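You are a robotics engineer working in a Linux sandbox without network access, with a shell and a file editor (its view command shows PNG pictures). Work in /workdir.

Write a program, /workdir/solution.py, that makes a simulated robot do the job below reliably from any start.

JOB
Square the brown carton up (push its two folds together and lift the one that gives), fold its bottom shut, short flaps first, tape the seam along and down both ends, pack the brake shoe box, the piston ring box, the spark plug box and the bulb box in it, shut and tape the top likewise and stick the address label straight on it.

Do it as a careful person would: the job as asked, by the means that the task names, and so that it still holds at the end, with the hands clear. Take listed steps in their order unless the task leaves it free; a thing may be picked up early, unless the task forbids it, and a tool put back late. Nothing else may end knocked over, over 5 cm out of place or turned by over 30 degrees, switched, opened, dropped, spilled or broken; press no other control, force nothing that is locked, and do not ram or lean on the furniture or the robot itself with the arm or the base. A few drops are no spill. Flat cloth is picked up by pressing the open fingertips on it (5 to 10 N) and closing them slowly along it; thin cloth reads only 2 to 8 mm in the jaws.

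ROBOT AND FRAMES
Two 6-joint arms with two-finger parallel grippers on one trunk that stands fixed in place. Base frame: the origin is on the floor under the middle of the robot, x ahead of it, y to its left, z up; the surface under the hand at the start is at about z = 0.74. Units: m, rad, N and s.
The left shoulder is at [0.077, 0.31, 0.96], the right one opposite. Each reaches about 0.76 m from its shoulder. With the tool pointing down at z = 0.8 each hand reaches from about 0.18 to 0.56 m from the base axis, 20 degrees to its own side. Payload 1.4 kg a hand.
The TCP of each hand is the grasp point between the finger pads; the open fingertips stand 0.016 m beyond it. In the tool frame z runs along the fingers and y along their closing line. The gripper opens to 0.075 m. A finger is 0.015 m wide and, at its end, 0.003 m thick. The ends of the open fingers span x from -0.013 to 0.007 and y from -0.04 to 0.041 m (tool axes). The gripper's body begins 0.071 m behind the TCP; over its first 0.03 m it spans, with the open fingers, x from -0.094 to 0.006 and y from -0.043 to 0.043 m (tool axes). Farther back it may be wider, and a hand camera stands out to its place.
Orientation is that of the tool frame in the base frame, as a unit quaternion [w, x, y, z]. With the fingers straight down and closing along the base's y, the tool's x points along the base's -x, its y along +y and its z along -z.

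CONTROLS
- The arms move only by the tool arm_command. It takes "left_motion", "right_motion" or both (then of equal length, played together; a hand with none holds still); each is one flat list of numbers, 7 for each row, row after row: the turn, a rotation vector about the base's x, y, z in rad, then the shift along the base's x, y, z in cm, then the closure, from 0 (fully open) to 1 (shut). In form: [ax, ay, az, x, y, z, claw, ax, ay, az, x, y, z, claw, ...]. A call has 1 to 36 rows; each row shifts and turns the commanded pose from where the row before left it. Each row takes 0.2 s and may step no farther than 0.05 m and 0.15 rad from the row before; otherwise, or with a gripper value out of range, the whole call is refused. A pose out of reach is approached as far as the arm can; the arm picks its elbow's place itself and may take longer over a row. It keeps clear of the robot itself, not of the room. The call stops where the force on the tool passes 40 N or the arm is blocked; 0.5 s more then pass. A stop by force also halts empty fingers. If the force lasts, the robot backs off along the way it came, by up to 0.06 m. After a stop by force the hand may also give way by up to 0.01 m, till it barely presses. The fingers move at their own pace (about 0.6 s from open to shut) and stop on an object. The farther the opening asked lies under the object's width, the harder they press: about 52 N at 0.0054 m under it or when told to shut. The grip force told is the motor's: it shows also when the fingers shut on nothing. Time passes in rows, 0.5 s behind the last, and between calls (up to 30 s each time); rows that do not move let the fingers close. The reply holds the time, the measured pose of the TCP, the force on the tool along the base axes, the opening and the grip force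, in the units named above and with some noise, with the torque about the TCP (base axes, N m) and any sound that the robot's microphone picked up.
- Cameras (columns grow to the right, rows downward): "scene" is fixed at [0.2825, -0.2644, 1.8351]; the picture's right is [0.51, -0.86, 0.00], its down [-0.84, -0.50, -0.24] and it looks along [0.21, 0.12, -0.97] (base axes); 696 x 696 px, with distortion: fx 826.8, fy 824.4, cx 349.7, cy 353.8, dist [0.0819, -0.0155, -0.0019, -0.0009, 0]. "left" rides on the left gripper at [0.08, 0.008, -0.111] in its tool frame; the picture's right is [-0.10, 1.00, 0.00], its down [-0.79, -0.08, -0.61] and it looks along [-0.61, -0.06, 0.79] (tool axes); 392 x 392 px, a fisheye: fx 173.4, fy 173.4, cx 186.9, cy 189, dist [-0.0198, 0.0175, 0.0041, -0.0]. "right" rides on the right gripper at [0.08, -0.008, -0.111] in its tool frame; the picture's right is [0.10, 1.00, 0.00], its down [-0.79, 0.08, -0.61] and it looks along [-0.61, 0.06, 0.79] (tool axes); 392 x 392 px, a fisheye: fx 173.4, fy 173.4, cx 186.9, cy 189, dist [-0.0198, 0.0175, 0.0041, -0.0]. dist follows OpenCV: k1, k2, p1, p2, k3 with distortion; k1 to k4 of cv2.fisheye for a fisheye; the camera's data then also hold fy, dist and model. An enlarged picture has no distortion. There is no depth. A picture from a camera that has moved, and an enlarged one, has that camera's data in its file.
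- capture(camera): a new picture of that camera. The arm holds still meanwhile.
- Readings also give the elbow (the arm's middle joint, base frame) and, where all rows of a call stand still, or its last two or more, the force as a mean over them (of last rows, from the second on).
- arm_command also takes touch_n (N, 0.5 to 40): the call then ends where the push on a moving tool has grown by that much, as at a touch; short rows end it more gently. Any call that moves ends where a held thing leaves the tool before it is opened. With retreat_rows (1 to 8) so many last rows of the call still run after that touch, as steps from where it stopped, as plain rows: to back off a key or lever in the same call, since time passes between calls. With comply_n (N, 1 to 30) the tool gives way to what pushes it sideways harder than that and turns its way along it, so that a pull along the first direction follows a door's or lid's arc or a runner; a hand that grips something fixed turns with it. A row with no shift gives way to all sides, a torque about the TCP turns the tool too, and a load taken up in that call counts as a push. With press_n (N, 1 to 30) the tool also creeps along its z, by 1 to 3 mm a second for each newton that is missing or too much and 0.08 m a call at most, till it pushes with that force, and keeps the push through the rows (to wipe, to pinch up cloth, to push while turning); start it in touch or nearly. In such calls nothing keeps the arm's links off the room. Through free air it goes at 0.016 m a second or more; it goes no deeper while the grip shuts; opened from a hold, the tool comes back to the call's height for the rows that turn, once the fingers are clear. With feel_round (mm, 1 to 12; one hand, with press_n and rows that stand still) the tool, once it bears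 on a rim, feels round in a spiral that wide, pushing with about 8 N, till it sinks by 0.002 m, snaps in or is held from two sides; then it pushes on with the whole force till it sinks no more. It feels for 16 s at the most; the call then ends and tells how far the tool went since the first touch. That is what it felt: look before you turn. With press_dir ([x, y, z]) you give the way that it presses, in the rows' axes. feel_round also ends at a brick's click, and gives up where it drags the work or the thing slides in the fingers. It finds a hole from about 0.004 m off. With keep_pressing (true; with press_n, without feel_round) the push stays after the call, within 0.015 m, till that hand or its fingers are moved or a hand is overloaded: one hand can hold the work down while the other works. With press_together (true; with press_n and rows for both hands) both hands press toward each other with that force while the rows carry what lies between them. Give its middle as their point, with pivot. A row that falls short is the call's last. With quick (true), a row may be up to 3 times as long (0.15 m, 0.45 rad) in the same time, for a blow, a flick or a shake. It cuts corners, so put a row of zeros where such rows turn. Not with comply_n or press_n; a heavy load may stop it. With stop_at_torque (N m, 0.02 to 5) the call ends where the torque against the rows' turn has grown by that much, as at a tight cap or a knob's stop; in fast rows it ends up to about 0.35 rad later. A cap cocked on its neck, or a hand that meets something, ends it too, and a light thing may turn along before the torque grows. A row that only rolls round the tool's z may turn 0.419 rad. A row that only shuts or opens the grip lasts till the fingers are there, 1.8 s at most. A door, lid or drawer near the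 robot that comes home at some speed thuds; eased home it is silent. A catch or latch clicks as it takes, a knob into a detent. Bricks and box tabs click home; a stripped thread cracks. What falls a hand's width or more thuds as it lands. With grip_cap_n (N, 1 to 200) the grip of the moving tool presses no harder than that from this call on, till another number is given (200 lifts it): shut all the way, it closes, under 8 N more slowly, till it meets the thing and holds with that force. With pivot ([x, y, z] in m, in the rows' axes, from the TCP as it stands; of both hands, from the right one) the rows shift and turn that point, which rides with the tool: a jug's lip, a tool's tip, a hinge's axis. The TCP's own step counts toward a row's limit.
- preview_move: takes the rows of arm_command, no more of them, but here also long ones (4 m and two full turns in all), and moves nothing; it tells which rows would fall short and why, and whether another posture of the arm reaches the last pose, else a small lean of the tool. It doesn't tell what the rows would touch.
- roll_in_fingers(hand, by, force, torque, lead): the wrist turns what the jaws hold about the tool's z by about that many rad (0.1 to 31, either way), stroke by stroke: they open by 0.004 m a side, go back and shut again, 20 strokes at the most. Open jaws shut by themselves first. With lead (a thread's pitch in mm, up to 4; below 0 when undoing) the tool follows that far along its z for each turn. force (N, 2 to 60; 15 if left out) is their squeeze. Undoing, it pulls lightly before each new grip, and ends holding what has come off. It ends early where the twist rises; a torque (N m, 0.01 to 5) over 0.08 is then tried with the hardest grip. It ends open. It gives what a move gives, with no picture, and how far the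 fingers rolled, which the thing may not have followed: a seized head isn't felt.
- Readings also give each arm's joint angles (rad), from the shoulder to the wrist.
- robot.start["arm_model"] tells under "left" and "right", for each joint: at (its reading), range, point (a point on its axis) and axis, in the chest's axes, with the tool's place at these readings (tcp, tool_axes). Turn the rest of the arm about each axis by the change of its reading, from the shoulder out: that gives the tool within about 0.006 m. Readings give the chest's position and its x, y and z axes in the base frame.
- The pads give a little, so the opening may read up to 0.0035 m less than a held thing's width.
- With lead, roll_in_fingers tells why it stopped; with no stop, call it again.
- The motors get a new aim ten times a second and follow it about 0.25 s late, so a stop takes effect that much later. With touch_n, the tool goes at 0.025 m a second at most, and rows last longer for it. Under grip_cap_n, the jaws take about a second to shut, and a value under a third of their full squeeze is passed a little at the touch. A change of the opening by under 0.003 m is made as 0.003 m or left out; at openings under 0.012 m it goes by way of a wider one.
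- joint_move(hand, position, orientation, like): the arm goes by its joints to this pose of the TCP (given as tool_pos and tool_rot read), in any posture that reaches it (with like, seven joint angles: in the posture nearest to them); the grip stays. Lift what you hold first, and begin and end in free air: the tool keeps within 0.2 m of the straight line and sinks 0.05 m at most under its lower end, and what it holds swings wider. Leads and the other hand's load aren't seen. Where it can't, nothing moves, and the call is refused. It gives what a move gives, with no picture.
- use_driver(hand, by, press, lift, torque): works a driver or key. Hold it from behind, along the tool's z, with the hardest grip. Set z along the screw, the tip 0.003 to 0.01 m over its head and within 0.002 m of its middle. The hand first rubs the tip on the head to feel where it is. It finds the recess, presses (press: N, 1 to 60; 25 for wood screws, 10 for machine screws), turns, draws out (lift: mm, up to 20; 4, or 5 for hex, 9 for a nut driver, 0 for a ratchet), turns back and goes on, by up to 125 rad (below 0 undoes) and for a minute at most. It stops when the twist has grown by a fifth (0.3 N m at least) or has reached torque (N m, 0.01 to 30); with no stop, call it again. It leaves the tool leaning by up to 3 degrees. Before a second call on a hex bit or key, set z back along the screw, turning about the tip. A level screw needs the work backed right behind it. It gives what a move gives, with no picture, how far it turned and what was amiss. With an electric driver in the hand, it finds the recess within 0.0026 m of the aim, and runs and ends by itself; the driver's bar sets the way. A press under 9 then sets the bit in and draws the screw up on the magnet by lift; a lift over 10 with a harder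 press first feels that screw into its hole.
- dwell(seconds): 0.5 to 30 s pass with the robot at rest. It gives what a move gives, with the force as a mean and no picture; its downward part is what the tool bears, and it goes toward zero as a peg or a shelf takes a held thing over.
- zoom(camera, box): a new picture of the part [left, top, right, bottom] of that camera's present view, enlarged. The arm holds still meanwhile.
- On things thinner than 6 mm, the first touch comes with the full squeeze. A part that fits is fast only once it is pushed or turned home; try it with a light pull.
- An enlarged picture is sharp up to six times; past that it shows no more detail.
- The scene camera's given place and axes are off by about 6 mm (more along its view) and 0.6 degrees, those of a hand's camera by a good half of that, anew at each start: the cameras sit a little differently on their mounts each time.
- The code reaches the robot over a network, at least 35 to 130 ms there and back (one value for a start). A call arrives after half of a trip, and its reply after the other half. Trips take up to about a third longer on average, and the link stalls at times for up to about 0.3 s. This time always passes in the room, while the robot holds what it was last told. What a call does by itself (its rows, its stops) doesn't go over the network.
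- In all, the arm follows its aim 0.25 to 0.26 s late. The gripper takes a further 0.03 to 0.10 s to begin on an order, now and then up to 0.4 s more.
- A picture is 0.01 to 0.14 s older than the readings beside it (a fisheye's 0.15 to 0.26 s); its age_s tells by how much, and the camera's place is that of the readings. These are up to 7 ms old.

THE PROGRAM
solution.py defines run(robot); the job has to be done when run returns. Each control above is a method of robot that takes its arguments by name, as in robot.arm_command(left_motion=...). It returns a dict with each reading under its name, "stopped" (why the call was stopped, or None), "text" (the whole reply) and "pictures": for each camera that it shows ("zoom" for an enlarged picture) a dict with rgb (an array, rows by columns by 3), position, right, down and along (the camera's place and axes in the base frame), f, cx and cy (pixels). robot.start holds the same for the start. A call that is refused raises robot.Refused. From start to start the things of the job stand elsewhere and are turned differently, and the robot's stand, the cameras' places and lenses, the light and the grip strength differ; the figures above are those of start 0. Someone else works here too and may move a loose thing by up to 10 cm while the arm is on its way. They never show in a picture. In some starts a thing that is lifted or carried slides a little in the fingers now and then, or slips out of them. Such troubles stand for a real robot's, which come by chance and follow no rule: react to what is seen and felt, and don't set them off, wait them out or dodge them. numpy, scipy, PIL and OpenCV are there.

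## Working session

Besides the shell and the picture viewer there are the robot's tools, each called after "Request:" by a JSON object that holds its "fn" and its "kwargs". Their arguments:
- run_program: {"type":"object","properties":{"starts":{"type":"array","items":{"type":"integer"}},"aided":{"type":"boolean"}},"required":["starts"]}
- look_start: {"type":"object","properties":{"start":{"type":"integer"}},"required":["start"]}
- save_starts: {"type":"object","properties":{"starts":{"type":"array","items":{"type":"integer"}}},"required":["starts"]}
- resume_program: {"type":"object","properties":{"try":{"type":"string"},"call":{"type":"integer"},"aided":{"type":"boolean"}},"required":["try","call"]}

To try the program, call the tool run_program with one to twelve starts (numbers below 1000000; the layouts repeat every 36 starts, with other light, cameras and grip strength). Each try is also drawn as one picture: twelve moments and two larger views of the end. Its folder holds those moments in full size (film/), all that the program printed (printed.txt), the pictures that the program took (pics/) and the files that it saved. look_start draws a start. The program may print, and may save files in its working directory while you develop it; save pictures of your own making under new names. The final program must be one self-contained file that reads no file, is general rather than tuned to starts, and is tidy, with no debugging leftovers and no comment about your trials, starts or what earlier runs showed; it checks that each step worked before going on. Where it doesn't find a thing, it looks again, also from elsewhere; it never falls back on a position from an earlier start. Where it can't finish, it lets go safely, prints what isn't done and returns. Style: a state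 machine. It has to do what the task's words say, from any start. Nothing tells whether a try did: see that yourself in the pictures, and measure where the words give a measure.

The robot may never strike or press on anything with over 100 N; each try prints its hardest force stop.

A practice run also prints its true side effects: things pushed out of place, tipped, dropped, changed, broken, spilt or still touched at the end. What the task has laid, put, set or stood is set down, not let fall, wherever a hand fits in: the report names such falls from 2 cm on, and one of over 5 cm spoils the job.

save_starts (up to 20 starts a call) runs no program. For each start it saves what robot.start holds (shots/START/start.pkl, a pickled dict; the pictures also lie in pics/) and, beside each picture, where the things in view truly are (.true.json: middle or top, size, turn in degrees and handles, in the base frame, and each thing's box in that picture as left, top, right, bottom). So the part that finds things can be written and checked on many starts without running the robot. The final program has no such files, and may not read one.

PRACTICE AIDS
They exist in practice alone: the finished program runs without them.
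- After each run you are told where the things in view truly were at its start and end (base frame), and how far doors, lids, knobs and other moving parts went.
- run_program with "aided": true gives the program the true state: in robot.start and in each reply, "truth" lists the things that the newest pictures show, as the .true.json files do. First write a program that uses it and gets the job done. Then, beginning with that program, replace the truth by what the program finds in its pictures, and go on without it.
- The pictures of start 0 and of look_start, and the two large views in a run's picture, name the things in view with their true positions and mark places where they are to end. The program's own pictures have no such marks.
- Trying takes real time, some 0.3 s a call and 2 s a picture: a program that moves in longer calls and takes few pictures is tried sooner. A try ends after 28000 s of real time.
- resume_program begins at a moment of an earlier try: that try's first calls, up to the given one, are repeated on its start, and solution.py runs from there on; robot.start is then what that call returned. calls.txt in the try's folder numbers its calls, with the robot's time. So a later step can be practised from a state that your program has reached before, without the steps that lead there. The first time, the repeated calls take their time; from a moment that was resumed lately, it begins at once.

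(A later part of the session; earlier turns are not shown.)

View /workdir/tmp/inside.png

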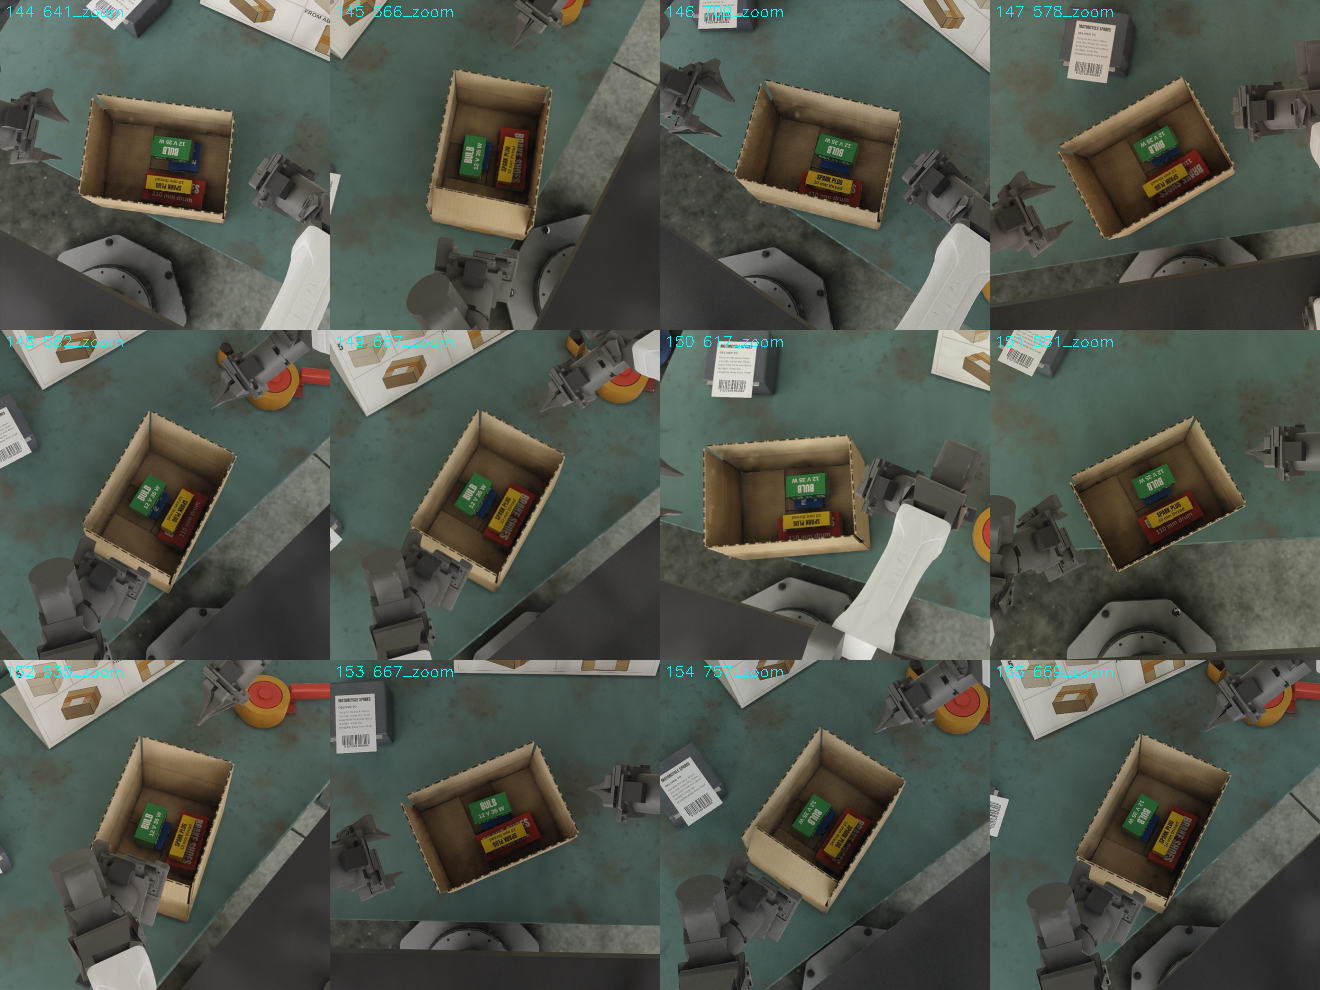

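View /workdir/tmp/bottom.png

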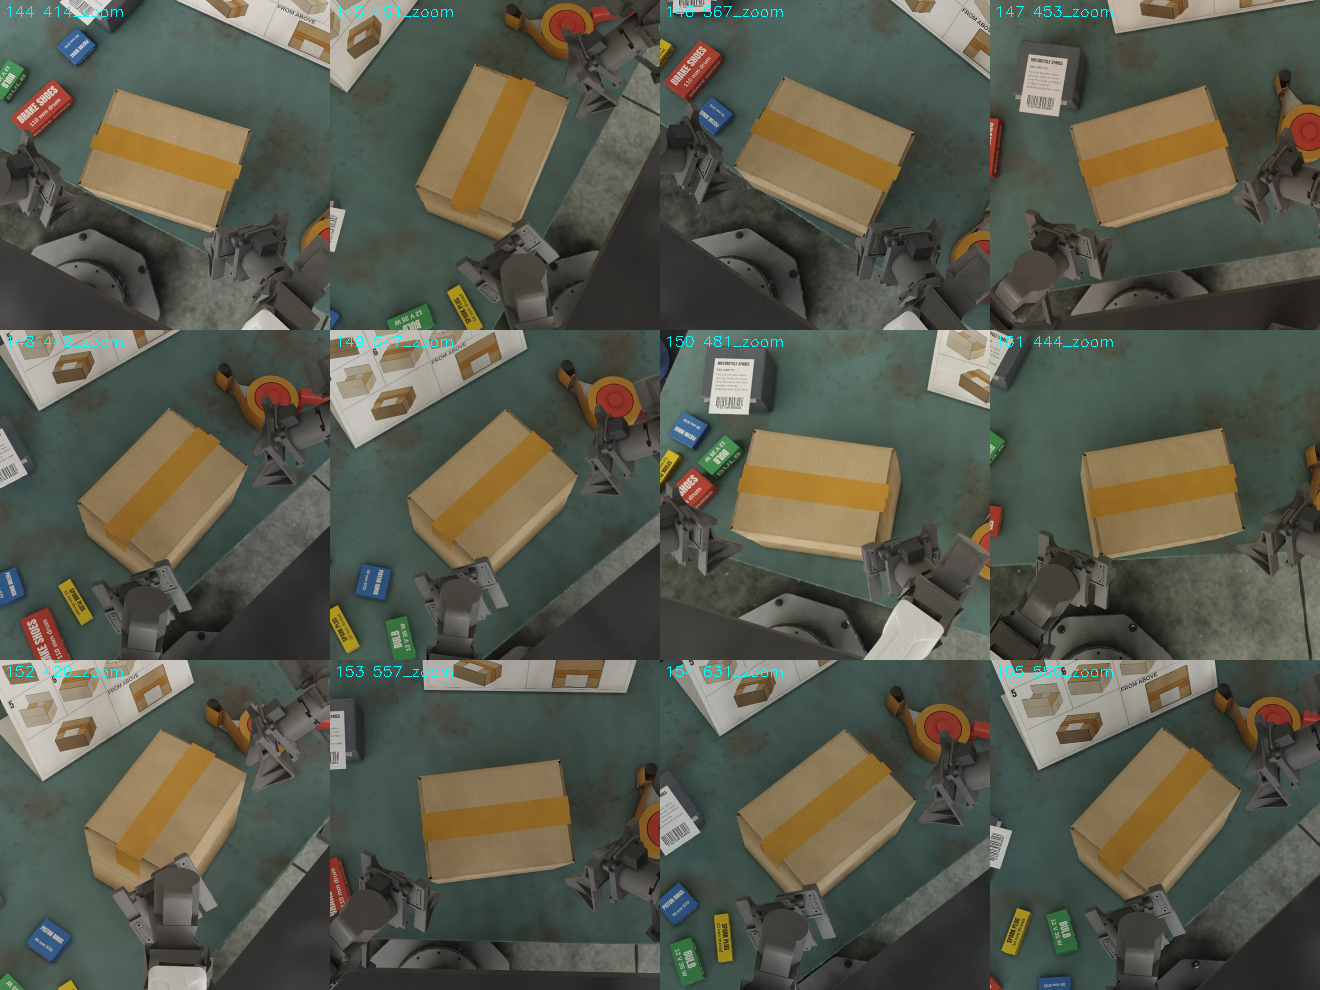

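Request:
{"fn": "run_program", "kwargs": {"starts": [168,169,170,171,172,173,174,175,176,177,178,179], "aided": false}}

```text
start 168: the program ran to its end; ended at 1588 s after 757 calls; force stops 0; side effects: none; picture: runs/121_start168/film.png
truly, at the start (base frame, m): brown carton middle [0.47, -0.199, 0.742], turned -93.0 degrees; brake shoe box middle [0.554, 0.27, 0.758], turned 142.0 degrees; brown carton inside top [0.425, -0.197, 0.828], turned -93.0 degrees; piston ring box middle [0.38, 0.136, 0.75], turned 176.0 degrees; spark plug box middle [0.481, -0.018, 0.752], turned -21.0 degrees; bulb box middle [0.578, 0.056, 0.759], turned -124.0 degrees; address label middle [0.719, 0.054, 0.815], turned -96.0 degrees; brown carton left bottom flap middle [0.381, -0.16, 0.749], turned to 0.0 degrees (shut 90.0, open 0.0); brown carton front bottom flap middle [0.376, -0.195, 0.742], turned to 0.0 degrees (shut 90.0, open 0.0); brown carton left wall middle [0.471, -0.164, 0.749], turned to 2.0 degrees (shut 90.0, open 0.0); brown carton back bottom flap middle [0.368, -0.365, 0.752], turned to 0.0 degrees (shut 90.0, open 0.0); brown carton left top flap middle [0.561, -0.168, 0.749], turned to 0.0 degrees (shut 90.0, open 0.0); brown carton front top flap middle [0.563, -0.204, 0.742], turned to 0.0 degrees (shut 90.0, open 0.0); brown carton back wall middle [0.462, -0.369, 0.752], turned to 178.0 degrees (shut 90.0, open 0.0); brown carton back top flap middle [0.556, -0.373, 0.752], turned to 0.0 degrees (shut 90.0, open 0.0)
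truly, at the end (base frame, m): brown carton middle [0.487, -0.052, 0.792], turned -70.0 degrees; bulb box middle [0.372, -0.087, 0.784], turned -72.0 degrees; address label middle [0.37, -0.099, 0.845], turned -160.0 degrees; red tape gun middle [0.486, -0.546, 0.769], turned 57.0 degrees; brown carton right top flap middle [0.433, -0.158, 0.839], turned to 89.9 degrees (shut 90.0, open 0.0); brown carton right wall middle [0.448, -0.198, 0.792], turned to 88.7 degrees (shut 90.0, open 0.0)
truly, parts that move: brown carton left bottom flap turns from 90 (shut) to 0 (open) degrees: 0 at the start, 0 to 126.7 on the way, 89.7 at the end; brown carton front bottom flap turns from 90 (shut) to 0 (open) degrees: 0 at the start, -3.8 to 90.3 on the way, 90 at the end; brown carton left wall turns from 90 (shut) to 0 (open) degrees: 2 at the start, 2 to 135 on the way, 88.7 at the end; brown carton back bottom flap turns from 90 (shut) to 0 (open) degrees: 0 at the start, -7.6 to 90.3 on the way, 90 at the end; brown carton left top flap turns from 90 (shut) to 0 (open) degrees: 0 at the start, 0 to 107.6 on the way, 89.9 at the end; brown carton front top flap turns from 90 (shut) to 0 (open) degrees: 0 at the start, -3.2 to 90.3 on the way, 90.2 at the end; brown carton back wall turns from 90 (shut) to 0 (open) degrees: 178 at the start, 45 to 178 on the way, 91.3 at the end; brown carton back top flap turns from 90 (shut) to 0 (open) degrees: 0 at the start, -8 to 90.3 on the way, 90.1 at the end
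square: a move was cut short: stopped in row 10 (left hand): the arm was blocked (hand on something outside); the commanded pose is now the 
tape: a move was cut short: stopped in row 6 (right hand): the arm was blocked (hand on something outside); the commanded pose is now the

start 169: the program ran to its end; ended at 1855 s after 855 calls; force stops 0; side effects: none; picture: runs/121_start169/film.png
truly, at the start (base frame, m): brown carton middle [0.39, -0.213, 0.742], turned -91.0 degrees; brake shoe box middle [0.361, 0.041, 0.758], turned -29.0 degrees; brown carton inside top [0.346, -0.213, 0.828], turned -91.0 degrees; piston ring box middle [0.325, 0.237, 0.75], turned -142.0 degrees; spark plug box middle [0.467, 0.049, 0.752], turned 80.0 degrees; bulb box middle [0.464, 0.176, 0.759], turned 175.0 degrees; address label middle [0.581, 0.091, 0.815], turned -104.0 degrees; brown carton left bottom flap middle [0.301, -0.177, 0.749], turned to 0.0 degrees (shut 90.0, open 0.0); brown carton front bottom flap middle [0.297, -0.212, 0.742], turned to 0.0 degrees (shut 90.0, open 0.0); brown carton left wall middle [0.391, -0.178, 0.749], turned to 2.0 degrees (shut 90.0, open 0.0); brown carton back bottom flap middle [0.295, -0.382, 0.752], turned to 0.0 degrees (shut 90.0, open 0.0); brown carton back wall middle [0.388, -0.383, 0.752], turned to 178.0 degrees (shut 90.0, open 0.0); brown carton left top flap middle [0.481, -0.179, 0.749], turned to 0.0 degrees (shut 90.0, open 0.0); brown carton front top flap middle [0.484, -0.215, 0.742], turned to 0.0 degrees (shut 90.0, open 0.0); brown carton back top flap middle [0.482, -0.384, 0.752], turned to 0.0 degrees (shut 90.0, open 0.0); leaflet middle [0.715, -0.262, 0.873], turned -91.0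 degrees
truly, at the end (base frame, m): brown carton middle [0.461, -0.042, 0.792], turned -71.0 degrees; bulb box middle [0.35, -0.071, 0.785], turned -74.0 degrees; address label middle [0.34, -0.081, 0.845], turned -161.0 degrees; brown carton right wall middle [0.419, -0.188, 0.792], turned to 88.0 degrees (shut 90.0, open 0.0); brown carton right top flap middle [0.404, -0.148, 0.839], turned to 89.7 degrees (shut 90.0, open 0.0); brown carton back top flap middle [0.339, -0.09, 0.843], turned to 89.9 degrees (shut 90.0, open 0.0); brown carton back wall middle [0.299, -0.104, 0.792], turned to 92.0 degrees (shut 90.0, open 0.0)
truly, parts that move: brown carton left bottom flap turns from 90 (shut) to 0 (open) degrees: 0 at the start, 0 to 128.8 on the way, 89.7 at the end; brown carton front bottom flap turns from 90 (shut) to 0 (open) degrees: 0 at the start, 0 to 90.3 on the way, 90 at the end; brown carton left wall turns from 90 (shut) to 0 (open) degrees: 2 at the start, 2 to 135 on the way, 88 at the end; brown carton back bottom flap turns from 90 (shut) to 0 (open) degrees: 0 at the start, -8.1 to 90.3 on the way, 90 at the end; brown carton back wall turns from 90 (shut) to 0 (open) degrees: 178 at the start, 45 to 178 on the way, 92 at the end; brown carton left top flap turns from 90 (shut) to 0 (open) degrees: 0 at the start, 0 to 108.5 on the way, 89.7 at the end; brown carton front top flap turns from 90 (shut) to 0 (open) degrees: 0 at the start, -2.2 to 90.3 on the way, 90 at the end; brown carton back top flap turns from 90 (shut) to 0 (open) degrees: 0 at the start, -8 to 90.3 on the way, 89.9 at the end
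tape: a move was cut short: stopped in row 23 (right hand): the held thing left the tool; the commanded pose is now the measured one

start 170: the program ran to its end; ended at 1693 s after 800 calls; force stops 0; side effects: none; picture: runs/121_start170/film.png
truly, at the start (base frame, m): brown carton middle [0.379, -0.264, 0.742], turned -62.0 degrees; brake shoe box middle [0.471, -0.072, 0.758], turned -16.0 degrees; brown carton inside top [0.339, -0.285, 0.828], turned -62.0 degrees; piston ring box middle [0.335, -0.025, 0.75], turned -80.0 degrees; spark plug box middle [0.357, 0.136, 0.752], turned -67.0 degrees; bulb box middle [0.448, 0.063, 0.759], turned 33.0 degrees; address label middle [0.672, -0.018, 0.815], turned -82.0 degrees; brown carton left bottom flap middle [0.283, -0.275, 0.749], turned to 0.0 degrees (shut 90.0, open 0.0); brown carton front bottom flap middle [0.295, -0.308, 0.742], turned to 0.0 degrees (shut 90.0, open 0.0); brown carton left wall middle [0.362, -0.233, 0.749], turned to 2.0 degrees (shut 90.0, open 0.0); brown carton back bottom flap middle [0.374, -0.458, 0.752], turned to 0.0 degrees (shut 90.0, open 0.0); brown carton left top flap middle [0.442, -0.192, 0.749], turned to 0.0 degrees (shut 90.0, open 0.0); brown carton back wall middle [0.457, -0.415, 0.752], turned to 178.0 degrees (shut 90.0, open 0.0); brown carton front top flap middle [0.462, -0.221, 0.742], turned to 0.0 degrees (shut 90.0, open 0.0); brown carton back top flap middle [0.54, -0.372, 0.752], turned to 0.0 degrees (shut 90.0, open 0.0)
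truly, at the end (base frame, m): brown carton middle [0.474, -0.162, 0.792], turned -80.0 degrees; brown carton inside top [0.388, -0.177, 0.748], turned -80.0 degrees; bulb box middle [0.356, -0.172, 0.784], turned 96.0 degrees; address label middle [0.346, -0.186, 0.845], turned -172.0 degrees; brown carton right top flap middle [0.401, -0.255, 0.839], turned to 89.9 degrees (shut 90.0, open 0.0); brown carton right wall middle [0.409, -0.298, 0.792], turned to 89.2 degrees (shut 90.0, open 0.0); brown carton back top flap middle [0.345, -0.186, 0.843], turned to 90.0 degrees (shut 90.0, open 0.0); brown carton back wall middle [0.303, -0.193, 0.792], turned to 90.8 degrees (shut 90.0, open 0.0); brown carton right bottom flap middle [0.401, -0.255, 0.745], turned to 89.7 degrees (shut 90.0, open 0.0); brown carton front top flap middle [0.431, -0.169, 0.843], turned to 90.2 degrees (shut 90.0, open 0.0); red tape gun middle [0.44, -0.755, 0.769], turned 0.0 degrees
truly, parts that move: brown carton left bottom flap turns from 90 (shut) to 0 (open) degrees: 0 at the start, 0 to 129 on the way, 89.7 at the end; brown carton front bottom flap turns from 90 (shut) to 0 (open) degrees: 0 at the start, -1.2 to 90.3 on the way, 90 at the end; brown carton left wall turns from 90 (shut) to 0 (open) degrees: 2 at the start, 2 to 135 on the way, 89.2 at the end; brown carton back bottom flap turns from 90 (shut) to 0 (open) degrees: 0 at the start, -7.7 to 90.3 on the way, 90 at the end; brown carton left top flap turns from 90 (shut) to 0 (open) degrees: 0 at the start, 0 to 106.6 on the way, 89.9 at the end; brown carton back wall turns from 90 (shut) to 0 (open) degrees: 178 at the start, 45 to 178 on the way, 90.8 at the end; brown carton front top flap turns from 90 (shut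) to 0 (open) degrees: 0 at the start, -2.1 to 90.3 on the way, 90.2 at the end; brown carton back top flap turns from 90 (shut) to 0 (open) degrees: 0 at the start, -8.6 to 90.3 on the way, 90 at the end
tape: a move was cut short: stopped in row 4 (right hand): the held thing left the tool; the commanded pose is now the measured one

start 171: the program ran to its end; ended at 1615 s after 774 calls; force stops 0; side effects: none; picture: runs/121_start171/film.png
truly, at the start (base frame, m): brown carton middle [0.448, -0.204, 0.742], turned -80.0 degrees; brake shoe box middle [0.417, 0.102, 0.758], turned 77.0 degrees; brown carton inside top [0.404, -0.211, 0.828], turned -80.0 degrees; piston ring box middle [0.387, 0.263, 0.75], turned 73.0 degrees; spark plug box middle [0.638, -0.033, 0.752], turned 66.0 degrees; bulb box middle [0.52, 0.013, 0.759], turned 71.0 degrees; address label middle [0.645, 0.179, 0.815], turned -100.0 degrees; brown carton left bottom flap middle [0.354, -0.184, 0.749], turned to 0.0 degrees (shut 90.0, open 0.0); brown carton front bottom flap middle [0.356, -0.219, 0.742], turned to 0.0 degrees (shut 90.0, open 0.0); brown carton left wall middle [0.442, -0.169, 0.749], turned to 2.0 degrees (shut 90.0, open 0.0); brown carton left top flap middle [0.531, -0.154, 0.749], turned to 0.0 degrees (shut 90.0, open 0.0); brown carton back bottom flap middle [0.384, -0.387, 0.752], turned to 0.0 degrees (shut 90.0, open 0.0); brown carton front top flap middle [0.541, -0.188, 0.742], turned to 0.0 degrees (shut 90.0, open 0.0); brown carton back wall middle [0.477, -0.371, 0.752], turned to 178.0 degrees (shut 90.0, open 0.0); brown carton back top flap middle [0.569, -0.356, 0.752], turned to 0.0 degrees (shut 90.0, open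 0.0)
truly, at the end (base frame, m): brown carton middle [0.497, -0.03, 0.792], turned -67.0 degrees; bulb box middle [0.381, -0.078, 0.784], turned 113.0 degrees; address label middle [0.381, -0.082, 0.845], turned -158.0 degrees
truly, parts that move: brown carton left bottom flap turns from 90 (shut) to 0 (open) degrees: 0 at the start, 0 to 126.7 on the way, 89.7 at the end; brown carton front bottom flap turns from 90 (shut) to 0 (open) degrees: 0 at the start, 0 to 90.3 on the way, 90 at the end; brown carton left wall turns from 90 (shut) to 0 (open) degrees: 2 at the start, 2 to 135 on the way, 88.3 at the end; brown carton left top flap turns from 90 (shut) to 0 (open) degrees: 0 at the start, 0 to 110.8 on the way, 89.9 at the end; brown carton back bottom flap turns from 90 (shut) to 0 (open) degrees: 0 at the start, -7.5 to 90.3 on the way, 90 at the end; brown carton front top flap turns from 90 (shut) to 0 (open) degrees: 0 at the start, -3.2 to 90.3 on the way, 90.2 at the end; brown carton back wall turns from 90 (shut) to 0 (open) degrees: 178 at the start, 45 to 178 on the way, 91.7 at the end; brown carton back top flap turns from 90 (shut) to 0 (open) degrees: 0 at the start, -8.5 to 90.3 on the way, 90.1 at the end

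start 172: the program ran to its end; ended at 1765 s after 806 calls; force stops 0; side effects: none; picture: runs/121_start172/film.png
truly, at the start (base frame, m): brown carton middle [0.421, -0.234, 0.742], turned -100.0 degrees; brake shoe box middle [0.313, 0.111, 0.758], turned -41.0 degrees; brown carton inside top [0.378, -0.226, 0.828], turned -100.0 degrees; piston ring box middle [0.474, 0.205, 0.75], turned -22.0 degrees; spark plug box middle [0.439, 0.051, 0.752], turned 135.0 degrees; bulb box middle [0.318, -0.005, 0.759], turned 4.0 degrees; address label middle [0.648, 0.093, 0.815], turned -99.0 degrees; brown carton left bottom flap middle [0.339, -0.183, 0.749], turned to 0.0 degrees (shut 90.0, open 0.0); brown carton left wall middle [0.428, -0.199, 0.749], turned to 2.0 degrees (shut 90.0, open 0.0); brown carton front bottom flap middle [0.329, -0.217, 0.742], turned to 0.0 degrees (shut 90.0, open 0.0); brown carton left top flap middle [0.516, -0.216, 0.749], turned to 0.0 degrees (shut 90.0, open 0.0); brown carton front top flap middle [0.514, -0.251, 0.742], turned to 0.0 degrees (shut 90.0, open 0.0); brown carton back bottom flap middle [0.298, -0.384, 0.752], turned to 0.0 degrees (shut 90.0, open 0.0); brown carton back wall middle [0.391, -0.401, 0.752], turned to 178.0 degrees (shut 90.0, open 0.0); brown carton back top flap middle [0.483, -0.418, 0.752], turned to 0.0 degrees (shut 90.0, open 0.0); leaflet middle [0.78, -0.225, 0.873], turned -98.0 degrees
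truly, at the end (base frame, m): brown carton middle [0.469, -0.044, 0.792], turned -68.0 degrees; bulb box middle [0.356, -0.078, 0.784], turned 112.0 degrees; address label middle [0.352, -0.1, 0.845], turned -159.0 degrees; red tape gun middle [0.457, -0.606, 0.769], turned 3.0 degrees; brown carton right top flap middle [0.417, -0.152, 0.839], turned to 89.9 degrees (shut 90.0, open 0.0); brown carton right wall middle [0.434, -0.191, 0.792], turned to 88.3 degrees (shut 90.0, open 0.0); brown carton back wall middle [0.309, -0.113, 0.792], turned to 91.7 degrees (shut 90.0, open 0.0); brown carton back top flap middle [0.349, -0.097, 0.843], turned to 90.1 degrees (shut 90.0, open 0.0)
truly, parts that move: brown carton left bottom flap turns from 90 (shut) to 0 (open) degrees: 0 at the start, 0 to 128.6 on the way, 89.7 at the end; brown carton left wall turns from 90 (shut) to 0 (open) degrees: 2 at the start, 2 to 135 on the way, 88.3 at the end; brown carton front bottom flap turns from 90 (shut) to 0 (open) degrees: 0 at the start, -3.1 to 90.3 on the way, 90 at the end; brown carton left top flap turns from 90 (shut) to 0 (open) degrees: 0 at the start, 0 to 103.7 on the way, 89.9 at the end; brown carton front top flap turns from 90 (shut) to 0 (open) degrees: 0 at the start, -2.5 to 90.3 on the way, 90.2 at the end; brown carton back bottom flap turns from 90 (shut) to 0 (open) degrees: 0 at the start, -7.2 to 90.3 on the way, 90 at the end; brown carton back wall turns from 90 (shut) to 0 (open) degrees: 178 at the start, 45 to 178 on the way, 91.7 at the end; brown carton back top flap turns from 90 (shut) to 0 (open) degrees: 0 at the start, -7.9 to 90.3 on the way, 90.1 at the end

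start 173: the program ran to its end; ended at 1721 s after 828 calls; force stops 0; side effects: none; picture: runs/121_start173/film.png
truly, at the start (base frame, m): brown carton middle [0.5, -0.265, 0.742], turned -90.0 degrees; brake shoe box middle [0.384, 0.052, 0.758], turned -123.0 degrees; brown carton inside top [0.455, -0.265, 0.828], turned -90.0 degrees; piston ring box middle [0.663, -0.069, 0.75], turned -164.0 degrees; spark plug box middle [0.472, -0.094, 0.752], turned -179.0 degrees; bulb box middle [0.546, 0.122, 0.759], turned 17.0 degrees; address label middle [0.685, 0.05, 0.815], turned -90.0 degrees; brown carton left bottom flap middle [0.41, -0.23, 0.749], turned to 0.0 degrees (shut 90.0, open 0.0); brown carton front bottom flap middle [0.406, -0.265, 0.742], turned to 0.0 degrees (shut 90.0, open 0.0); brown carton left wall middle [0.5, -0.23, 0.749], turned to 2.0 degrees (shut 90.0, open 0.0); brown carton back bottom flap middle [0.406, -0.435, 0.752], turned to 0.0 degrees (shut 90.0, open 0.0); brown carton back wall middle [0.5, -0.435, 0.752], turned to 178.0 degrees (shut 90.0, open 0.0); brown carton left top flap middle [0.59, -0.23, 0.749], turned to 0.0 degrees (shut 90.0, open 0.0); brown carton front top flap middle [0.594, -0.265, 0.742], turned to 0.0 degrees (shut 90.0, open 0.0); brown carton back top flap middle [0.594, -0.435, 0.752], turned to 0.0 degrees (shut 90.0, open 0.0)
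truly, at the end (base frame, m): brown carton middle [0.491, -0.045, 0.792], turned -70.0 degrees; bulb box middle [0.384, -0.086, 0.784], turned 110.0 degrees; address label middle [0.377, -0.092, 0.845], turned -161.0 degrees; brown carton right top flap middle [0.436, -0.15, 0.839], turned to 90.0 degrees (shut 90.0, open 0.0); brown carton right wall middle [0.451, -0.19, 0.792], turned to 89.3 degrees (shut 90.0, open 0.0)
truly, parts that move: brown carton left bottom flap turns from 90 (shut) to 0 (open) degrees: 0 at the start, 0 to 124.5 on the way, 89.7 at the end; brown carton front bottom flap turns from 90 (shut) to 0 (open) degrees: 0 at the start, 0 to 90.3 on the way, 90 at the end; brown carton left wall turns from 90 (shut) to 0 (open) degrees: 2 at the start, 2 to 135 on the way, 89.3 at the end; brown carton back bottom flap turns from 90 (shut) to 0 (open) degrees: 0 at the start, -7.5 to 90.3 on the way, 90 at the end; brown carton back wall turns from 90 (shut) to 0 (open) degrees: 178 at the start, 45 to 178 on the way, 90.7 at the end; brown carton left top flap turns from 90 (shut) to 0 (open) degrees: 0 at the start, 0 to 108.4 on the way, 90 at the end; brown carton front top flap turns from 90 (shut) to 0 (open) degrees: 0 at the start, -2.3 to 90.3 on the way, 90.3 at the end; brown carton back top flap turns from 90 (shut) to 0 (open) degrees: 0 at the start, -7.7 to 90.3 on the way, 90.1 at the end
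tape: the tape gun is not in the right hand

start 174: the program ran to its end; ended at 1637 s after 764 calls; force stops 0; side effects: none; picture: runs/121_start174/film.png
truly, at the start (base frame, m): brown carton middle [0.356, -0.175, 0.742], turned -90.0 degrees; brake shoe box middle [0.348, 0.115, 0.758], turned -28.0 degrees; brown carton inside top [0.311, -0.175, 0.828], turned -90.0 degrees; piston ring box middle [0.462, 0.242, 0.75], turned 135.0 degrees; spark plug box middle [0.394, 0.001, 0.752], turned -131.0 degrees; bulb box middle [0.5, 0.029, 0.759], turned 31.0 degrees; address label middle [0.605, 0.187, 0.815], turned -73.0 degrees; brown carton left bottom flap middle [0.266, -0.14, 0.749], turned to 0.0 degrees (shut 90.0, open 0.0); brown carton front bottom flap middle [0.262, -0.176, 0.742], turned to 0.0 degrees (shut 90.0, open 0.0); brown carton left wall middle [0.356, -0.14, 0.749], turned to 2.0 degrees (shut 90.0, open 0.0); brown carton left top flap middle [0.446, -0.139, 0.749], turned to 0.0 degrees (shut 90.0, open 0.0); brown carton back bottom flap middle [0.263, -0.345, 0.752], turned to 0.0 degrees (shut 90.0, open 0.0); brown carton front top flap middle [0.45, -0.174, 0.742], turned to 0.0 degrees (shut 90.0, open 0.0); brown carton back wall middle [0.357, -0.345, 0.752], turned to 178.0 degrees (shut 90.0, open 0.0); brown carton back top flap middle [0.451, -0.344, 0.752], turned to 0.0 degrees (shut 90.0, open 0.0)
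truly, at the end (base frame, m): brown carton middle [0.471, -0.165, 0.792], turned -80.0 degrees; bulb box middle [0.356, -0.172, 0.785], turned 95.0 degrees; address label middle [0.348, -0.192, 0.845], turned -170.0 degrees; brown carton right top flap middle [0.398, -0.259, 0.839], turned to 89.9 degrees (shut 90.0, open 0.0); brown carton right wall middle [0.406, -0.302, 0.792], turned to 88.7 degrees (shut 90.0, open 0.0); brown carton back top flap middle [0.343, -0.191, 0.843], turned to 90.0 degrees (shut 90.0, open 0.0); brown carton back wall middle [0.301, -0.198, 0.792], turned to 91.3 degrees (shut 90.0, open 0.0); red tape gun middle [0.513, -0.542, 0.769], turned 4.0 degrees; brown carton front top flap middle [0.429, -0.172, 0.843], turned to 90.2 degrees (shut 90.0, open 0.0)
truly, parts that move: brown carton left bottom flap turns from 90 (shut) to 0 (open) degrees: 0 at the start, 0 to 124.4 on the way, 89.7 at the end; brown carton front bottom flap turns from 90 (shut) to 0 (open) degrees: 0 at the start, -0.1 to 90.3 on the way, 90 at the end; brown carton left wall turns from 90 (shut) to 0 (open) degrees: 2 at the start, 2 to 135 on the way, 88.7 at the end; brown carton left top flap turns from 90 (shut) to 0 (open) degrees: 0 at the start, 0 to 106.5 on the way, 89.9 at the end; brown carton back bottom flap turns from 90 (shut) to 0 (open) degrees: 0 at the start, -7.1 to 90.3 on the way, 90 at the end; brown carton front top flap turns from 90 (shut) to 0 (open) degrees: 0 at the start, -1.7 to 90.3 on the way, 90.2 at the end; brown carton back wall turns from 90 (shut) to 0 (open) degrees: 178 at the start, 45 to 178 on the way, 91.3 at the end; brown carton back top flap turns from 90 (shut) to 0 (open) degrees: 0 at the start, -8.3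 to 90.3 on the way, 90 at the end

start 175: the program ran to its end; ended at 1562 s after 711 calls; force stops 0; side effects: none; picture: runs/121_start175/film.png
truly, at the start (base frame, m): brown carton middle [0.352, -0.136, 0.742], turned -74.0 degrees; brake shoe box middle [0.267, 0.079, 0.758], turned -87.0 degrees; brown carton inside top [0.309, -0.149, 0.828], turned -74.0 degrees; piston ring box middle [0.328, 0.231, 0.75], turned -93.0 degrees; spark plug box middle [0.387, 0.061, 0.752], turned -164.0 degrees; bulb box middle [0.43, 0.201, 0.759], turned 108.0 degrees; address label middle [0.615, 0.24, 0.815], turned -88.0 degrees; brown carton left bottom flap middle [0.256, -0.127, 0.749], turned to 0.0 degrees (shut 90.0, open 0.0); brown carton left wall middle [0.342, -0.102, 0.749], turned to 2.0 degrees (shut 90.0, open 0.0); brown carton front bottom flap middle [0.262, -0.162, 0.742], turned to 0.0 degrees (shut 90.0, open 0.0); brown carton left top flap middle [0.429, -0.078, 0.749], turned to 0.0 degrees (shut 90.0, open 0.0); brown carton front top flap middle [0.442, -0.11, 0.742], turned to 0.0 degrees (shut 90.0, open 0.0); brown carton back bottom flap middle [0.309, -0.325, 0.752], turned to 0.0 degrees (shut 90.0, open 0.0); brown carton back wall middle [0.399, -0.3, 0.752], turned to 178.0 degrees (shut 90.0, open 0.0); brown carton back top flap middle [0.489, -0.274, 0.752], turned to 0.0 degrees (shut 90.0, open 0.0); label feeder middle [0.641, 0.24, 0.777], turned -88.0 degrees
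truly, at the end (base frame, m): brown carton middle [0.465, -0.058, 0.792], turned -70.0 degrees; bulb box middle [0.356, -0.091, 0.784], turned -74.0 degrees; address label middle [0.346, -0.105, 0.845], turned -160.0 degrees; red tape gun middle [0.496, -0.484, 0.769], turned -5.0 degrees; brown carton right wall middle [0.426, -0.202, 0.792], turned to 89.9 degrees (shut 90.0, open 0.0); brown carton right top flap middle [0.411, -0.162, 0.839], turned to 89.9 degrees (shut 90.0, open 0.0)
truly, parts that move: brown carton left bottom flap turns from 90 (shut) to 0 (open) degrees: 0 at the start, 0 to 126.5 on the way, 89.7 at the end; brown carton left wall turns from 90 (shut) to 0 (open) degrees: 2 at the start, 2 to 135 on the way, 89.9 at the end; brown carton front bottom flap turns from 90 (shut) to 0 (open) degrees: 0 at the start, 0 to 90.3 on the way, 90 at the end; brown carton left top flap turns from 90 (shut) to 0 (open) degrees: 0 at the start, 0 to 105 on the way, 89.9 at the end; brown carton front top flap turns from 90 (shut) to 0 (open) degrees: 0 at the start, -1.4 to 90.3 on the way, 90.2 at the end; brown carton back bottom flap turns from 90 (shut) to 0 (open) degrees: 0 at the start, -7.7 to 90.3 on the way, 90 at the end; brown carton back wall turns from 90 (shut) to 0 (open) degrees: 178 at the start, 45 to 178 on the way, 90.1 at the end; brown carton back top flap turns from 90 (shut) to 0 (open) degrees: 0 at the start, -8.4 to 90.3 on the way, 90 at the end

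start 176: the program ran to its end; ended at 1219 s after 506 calls; force stops 0; side effects: none; picture: runs/121_start176/film.png
truly, at the start (base frame, m): brown carton middle [0.417, -0.263, 0.742], turned -85.0 degrees; brake shoe box middle [0.292, 0.103, 0.758], turned 126.0 degrees; brown carton inside top [0.372, -0.267, 0.828], turned -85.0 degrees; piston ring box middle [0.428, 0.148, 0.75], turned -107.0 degrees; spark plug box middle [0.344, -0.057, 0.752], turned -152.0 degrees; bulb box middle [0.453, -0.008, 0.759], turned 84.0 degrees; address label middle [0.599, 0.129, 0.815], turned -56.0 degrees; brown carton left bottom flap middle [0.324, -0.235, 0.749], turned to 0.0 degrees (shut 90.0, open 0.0); brown carton front bottom flap middle [0.323, -0.271, 0.742], turned to 0.0 degrees (shut 90.0, open 0.0); brown carton left wall middle [0.414, -0.228, 0.749], turned to 2.0 degrees (shut 90.0, open 0.0); brown carton back bottom flap middle [0.337, -0.44, 0.752], turned to 0.0 degrees (shut 90.0, open 0.0); brown carton left top flap middle [0.503, -0.221, 0.749], turned to 0.0 degrees (shut 90.0, open 0.0); brown carton front top flap middle [0.51, -0.255, 0.742], turned to 0.0 degrees (shut 90.0, open 0.0); brown carton back wall middle [0.431, -0.432, 0.752], turned to 178.0 degrees (shut 90.0, open 0.0); brown carton back top flap middle [0.524, -0.425, 0.752], turned to 0.0 degrees (shut 90.0, open 0.0)
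truly, at the end (base frame, m): brown carton middle [0.358, -0.047, 0.876], turned -145.0 degrees; brake shoe box middle [0.408, 0.289, 0.758], turned 178.0 degrees; brown carton inside top [0.408, -0.118, 0.921], turned -145.0 degrees; piston ring box middle [0.428, 0.148, 0.75], turned -107.0 degrees; spark plug box middle [0.334, 0.213, 0.752], turned 161.0 degrees; bulb box middle [0.551, 0.304, 0.759], turned 180.0 degrees; address label middle [0.599, 0.129, 0.815], turned -56.0 degrees; red tape gun middle [0.406, -0.483, 0.769], turned 42.0 degrees; brown carton right wall middle [0.31, -0.187, 0.876], turned to 91.3 degrees (shut 90.0, open 0.0); brown carton right bottom flap middle [0.345, -0.161, 0.923], turned to 90.0 degrees (shut 90.0, open 0.0); brown carton right top flap middle [0.31, -0.187, 0.787], turned to -0.0 degrees (shut 90.0, open 0.0); brown carton back bottom flap middle [0.436, -0.152, 0.927], turned to 90.2 degrees (shut 90.0, open 0.0); brown carton back wall middle [0.461, -0.187, 0.876], turned to 88.7 degrees (shut 90.0, open 0.0)
truly, parts that move: brown carton left bottom flap turns from 90 (shut) to 0 (open) degrees: 0 at the start, 0 to 126.6 on the way, 90 at the end; brown carton front bottom flap turns from 90 (shut) to 0 (open) degrees: 0 at the start, -0.4 to 90.3 on the way, 90.2 at the end; brown carton left wall turns from 90 (shut) to 0 (open) degrees: 2 at the start, 2 to 135 on the way, 91.3 at the end; brown carton back bottom flap turns from 90 (shut) to 0 (open) degrees: 0 at the start, -7 to 90.3 on the way, 90.2 at the end; brown carton left top flap turns from 90 (shut) to 0 (open) degrees: 0 at the start, 0 to 2.9 on the way, 1 at the end; brown carton front top flap turns from 90 (shut) to 0 (open) degrees: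 0 at the start, -1.5 to 2.7 on the way, -0.1 at the end; brown carton back wall turns from 90 (shut) to 0 (open) degrees: 178 at the start, 45 to 178 on the way, 88.7 at the end; brown carton back top flap turns from 90 (shut) to 0 (open) degrees: 0 at the start, 0 to 2.8 on the way, 0.9 at the end
turn: the carton does not stay in its place
turn: the carton does not stay in its place
turn: the carton does not stay in its place
turn: the carton does not stay in its place
turn: the carton does not stay in its place
turn: the carton does not stay in its place
turn: the carton does not stay in its place
turn: the carton does not stay in its place
Not done: the step "turn" and those after it.

start 177: the program ran to its end; ended at 2025 s after 944 calls; force stops 1, the hardest at 40 N; side effects: none; picture: runs/121_start177/film.png
truly, at the start (base frame, m): brown carton middle [0.441, -0.274, 0.742], turned -88.0 degrees; brake shoe box middle [0.285, 0.03, 0.758], turned -151.0 degrees; brown carton inside top [0.396, -0.276, 0.828], turned -88.0 degrees; piston ring box middle [0.425, 0.07, 0.75], turned -151.0 degrees; spark plug box middle [0.356, -0.09, 0.752], turned 120.0 degrees; bulb box middle [0.567, -0.072, 0.759], turned -130.0 degrees; address label middle [0.546, 0.078, 0.815], turned -98.0 degrees; brown carton left bottom flap middle [0.349, -0.243, 0.749], turned to 0.0 degrees (shut 90.0, open 0.0); brown carton front bottom flap middle [0.347, -0.278, 0.742], turned to 0.0 degrees (shut 90.0, open 0.0); brown carton left wall middle [0.439, -0.239, 0.749], turned to 2.0 degrees (shut 90.0, open 0.0); brown carton back bottom flap middle [0.354, -0.448, 0.752], turned to 0.0 degrees (shut 90.0, open 0.0); brown carton back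 wall middle [0.448, -0.444, 0.752], turned to 178.0 degrees (shut 90.0, open 0.0); brown carton left top flap middle [0.529, -0.235, 0.749], turned to 0.0 degrees (shut 90.0, open 0.0); brown carton front top flap middle [0.534, -0.27, 0.742], turned to 0.0 degrees (shut 90.0, open 0.0); brown carton back top flap middle [0.542, -0.44, 0.752], turned to 0.0 degrees (shut 90.0, open 0.0); label feeder middle [0.572, 0.074, 0.777], turned -98.0 degrees
truly, at the end (base frame, m): brown carton middle [0.463, -0.054, 0.792], turned -73.0 degrees; bulb box middle [0.354, -0.087, 0.784], turned 106.0 degrees; address label middle [0.342, -0.1, 0.845], turned -163.0 degrees; red tape gun middle [0.443, -0.657, 0.769], turned 30.0 degrees; brown carton right wall middle [0.417, -0.199, 0.792], turned to 88.4 degrees (shut 90.0, open 0.0); brown carton right top flap middle [0.404, -0.158, 0.839], turned to 89.9 degrees (shut 90.0, open 0.0); brown carton back top flap middle [0.34, -0.098, 0.843], turned to 90.1 degrees (shut 90.0, open 0.0); brown carton back wall middle [0.299, -0.111, 0.792], turned to 91.6 degrees (shut 90.0, open 0.0)
truly, parts that move: brown carton left bottom flap turns from 90 (shut) to 0 (open) degrees: 0 at the start, 0 to 126.9 on the way, 89.7 at the end; brown carton front bottom flap turns from 90 (shut) to 0 (open) degrees: 0 at the start, 0 to 90.3 on the way, 90 at the end; brown carton left wall turns from 90 (shut) to 0 (open) degrees: 2 at the start, 2 to 135 on the way, 88.4 at the end; brown carton back bottom flap turns from 90 (shut) to 0 (open) degrees: 0 at the start, -8.1 to 90.3 on the way, 90 at the end; brown carton back wall turns from 90 (shut) to 0 (open) degrees: 178 at the start, 45 to 178 on the way, 91.6 at the end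; brown carton left top flap turns from 90 (shut) to 0 (open) degrees: 0 at the start, 0 to 105.5 on the way, 89.9 at the end; brown carton front top flap turns from 90 (shut) to 0 (open) degrees: 0 at the start, -1.8 to 90.3 on the way, 90.2 at the end; brown carton back top flap turns from 90 (shut) to 0 (open) degrees: 0 at the start, -8.6 to 90.3 on the way, 90.1 at the end
clear: a move was cut short: stopped in row 1 (left hand): the force on the tool passed its limit at 40 N (the readings are from after the 
tape: a move was cut short: stopped in row 18 (right hand): the held thing left the tool; the commanded pose is now the measured one

start 178: the program ran to its end; ended at 1632 s after 806 calls; force stops 1, the hardest at 40 N; side effects: none; picture: runs/121_start178/film.png
truly, at the start (base frame, m): brown carton middle [0.35, -0.115, 0.742], turned -90.0 degrees; brake shoe box middle [0.277, 0.219, 0.758], turned -142.0 degrees; brown carton inside top [0.305, -0.115, 0.828], turned -90.0 degrees; piston ring box middle [0.553, 0.034, 0.75], turned 18.0 degrees; spark plug box middle [0.44, 0.207, 0.752], turned 94.0 degrees; bulb box middle [0.401, 0.093, 0.759], turned -59.0 degrees; address label middle [0.535, 0.2, 0.815], turned -90.0 degrees; brown carton left wall middle [0.35, -0.08, 0.749], turned to 2.0 degrees (shut 90.0, open 0.0); brown carton left bottom flap middle [0.26, -0.08, 0.749], turned to 0.0 degrees (shut 90.0, open 0.0); brown carton front bottom flap middle [0.256, -0.115, 0.742], turned to 0.0 degrees (shut 90.0, open 0.0); brown carton left top flap middle [0.44, -0.08, 0.749], turned to 0.0 degrees (shut 90.0, open 0.0); brown carton front top flap middle [0.444, -0.115, 0.742], turned to 0.0 degrees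 (shut 90.0, open 0.0); brown carton back wall middle [0.35, -0.285, 0.752], turned to 178.0 degrees (shut 90.0, open 0.0); brown carton back bottom flap middle [0.256, -0.285, 0.752], turned to 0.0 degrees (shut 90.0, open 0.0); brown carton back top flap middle [0.444, -0.285, 0.752], turned to 0.0 degrees (shut 90.0, open 0.0); label feeder middle [0.561, 0.2, 0.777], turned -90.0 degrees
truly, at the end (base frame, m): brown carton middle [0.453, -0.047, 0.792], turned -74.0 degrees; bulb box middle [0.339, -0.074, 0.784], turned 104.0 degrees; address label middle [0.329, -0.089, 0.845], turned -166.0 degrees; red tape gun middle [0.389, -0.546, 0.769], turned 10.0 degrees; brown carton right wall middle [0.405, -0.19, 0.792], turned to 89.1 degrees (shut 90.0, open 0.0); brown carton right top flap middle [0.392, -0.149, 0.839], turned to 89.9 degrees (shut 90.0, open 0.0); brown carton back top flap middle [0.329, -0.086, 0.843], turned to 90.1 degrees (shut 90.0, open 0.0); brown carton back wall middle [0.287, -0.099, 0.792], turned to 90.9 degrees (shut 90.0, open 0.0)
truly, parts that move: brown carton left wall turns from 90 (shut) to 0 (open) degrees: 2 at the start, 2 to 135 on the way, 89.1 at the end; brown carton left bottom flap turns from 90 (shut) to 0 (open) degrees: 0 at the start, 0 to 123 on the way, 89.7 at the end; brown carton front bottom flap turns from 90 (shut) to 0 (open) degrees: 0 at the start, 0 to 90.3 on the way, 90 at the end; brown carton left top flap turns from 90 (shut) to 0 (open) degrees: 0 at the start, 0 to 107.1 on the way, 89.9 at the end; brown carton front top flap turns from 90 (shut) to 0 (open) degrees: 0 at the start, -1.9 to 90.3 on the way, 90.2 at the end; brown carton back wall turns from 90 (shut) to 0 (open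) degrees: 178 at the start, 45 to 178 on the way, 90.9 at the end; brown carton back bottom flap turns from 90 (shut) to 0 (open) degrees: 0 at the start, -7.8 to 90.3 on the way, 90 at the end; brown carton back top flap turns from 90 (shut) to 0 (open) degrees: 0 at the start, -8.6 to 90.3 on the way, 90.1 at the end
pack: a move was cut short: stopped in row 3 (left hand): the held thing left the tool; the commanded pose is now the measured one
pack: a move was cut short: stopped in row 2 (left hand): the force on the tool passed its limit at 40 N (the readings are from after the

start 179: the program ran to its end; ended at 1792 s after 880 calls; force stops 1, the hardest at 40 N; side effects: none; picture: runs/121_start179/film.png
truly, at the start (base frame, m): brown carton middle [0.4, -0.265, 0.742], turned -90.0 degrees; brake shoe box middle [0.331, 0.094, 0.758], turned 9.0 degrees; brown carton inside top [0.355, -0.265, 0.828], turned -90.0 degrees; piston ring box middle [0.456, 0.057, 0.75], turned 41.0 degrees; spark plug box middle [0.532, -0.069, 0.752], turned 142.0 degrees; bulb box middle [0.627, -0.078, 0.759], turned 169.0 degrees; address label middle [0.585, 0.05, 0.815], turned -90.0 degrees; brown carton front bottom flap middle [0.306, -0.265, 0.742], turned to 0.0 degrees (shut 90.0, open 0.0); brown carton left bottom flap middle [0.31, -0.23, 0.749], turned to 0.0 degrees (shut 90.0, open 0.0); brown carton left wall middle [0.4, -0.23, 0.749], turned to 2.0 degrees (shut 90.0, open 0.0); brown carton back wall middle [0.4, -0.435, 0.752], turned to 178.0 degrees (shut 90.0, open 0.0); brown carton back bottom flap middle [0.306, -0.435, 0.752], turned to 0.0 degrees (shut 90.0, open 0.0); brown carton left top flap middle [0.49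, -0.23, 0.749], turned to 0.0 degrees (shut 90.0, open 0.0); brown carton front top flap middle [0.494, -0.265, 0.742], turned to 0.0 degrees (shut 90.0, open 0.0); brown carton back top flap middle [0.494, -0.435, 0.752], turned to 0.0 degrees (shut 90.0, open 0.0); red tape gun middle [0.434, -0.696, 0.769], turned 10.0 degrees
truly, at the end (base frame, m): brown carton middle [0.463, -0.179, 0.792], turned -81.0 degrees; bulb box middle [0.342, -0.183, 0.784], turned 96.0 degrees; address label middle [0.332, -0.202, 0.845], turned -173.0 degrees; brown carton right top flap middle [0.389, -0.27, 0.839], turned to 89.9 degrees (shut 90.0, open 0.0); brown carton right wall middle [0.395, -0.313, 0.792], turned to 89.9 degrees (shut 90.0, open 0.0); brown carton back top flap middle [0.334, -0.199, 0.843], turned to 90.0 degrees (shut 90.0, open 0.0); brown carton back wall middle [0.291, -0.205, 0.792], turned to 90.1 degrees (shut 90.0, open 0.0); brown carton right bottom flap middle [0.389, -0.27, 0.745], turned to 89.7 degrees (shut 90.0, open 0.0); red tape gun middle [0.429, -0.699, 0.769], turned 9.0 degrees; brown carton front top flap middle [0.42, -0.186, 0.843], turned to 90.2 degrees (shut 90.0, open 0.0); brown carton left top flap middle [0.365, -0.115, 0.839], turned to 89.9 degrees (shut 90.0, open 0.0)
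truly, parts that move: brown carton front bottom flap turns from 90 (shut) to 0 (open) degrees: 0 at the start, 0 to 90.3 on the way, 90 at the end; brown carton left bottom flap turns from 90 (shut) to 0 (open) degrees: 0 at the start, 0 to 126.8 on the way, 89.7 at the end; brown carton left wall turns from 90 (shut) to 0 (open) degrees: 2 at the start, 2 to 135 on the way, 89.9 at the end; brown carton back wall turns from 90 (shut) to 0 (open) degrees: 178 at the start, 45 to 178 on the way, 90.1 at the end; brown carton back bottom flap turns from 90 (shut) to 0 (open) degrees: 0 at the start, -7.6 to 90.3 on the way, 90 at the end; brown carton left top flap turns from 90 (shut) to 0 (open) degrees: 0 at the start, 0 to 107.2 on the way, 89.9 at the end; brown carton front top flap turns from 90 (shut) to 0 (open) degrees: 0 at the start, -1.8 to 90.3 on the way, 90.2 at the end; brown carton back top flap turns from 90 (shut) to 0 (open) degrees: 0 at the start, -8.2 to 90.3 on the way, 90 at the end
clear: a move was cut short: stopped in row 1 (right hand): the force on the tool passed its limit at 40 N (the readings are from after the
tape: a move was cut short: stopped in row 4 (right hand): the held thing left the tool; the commanded pose is now the measured one
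```

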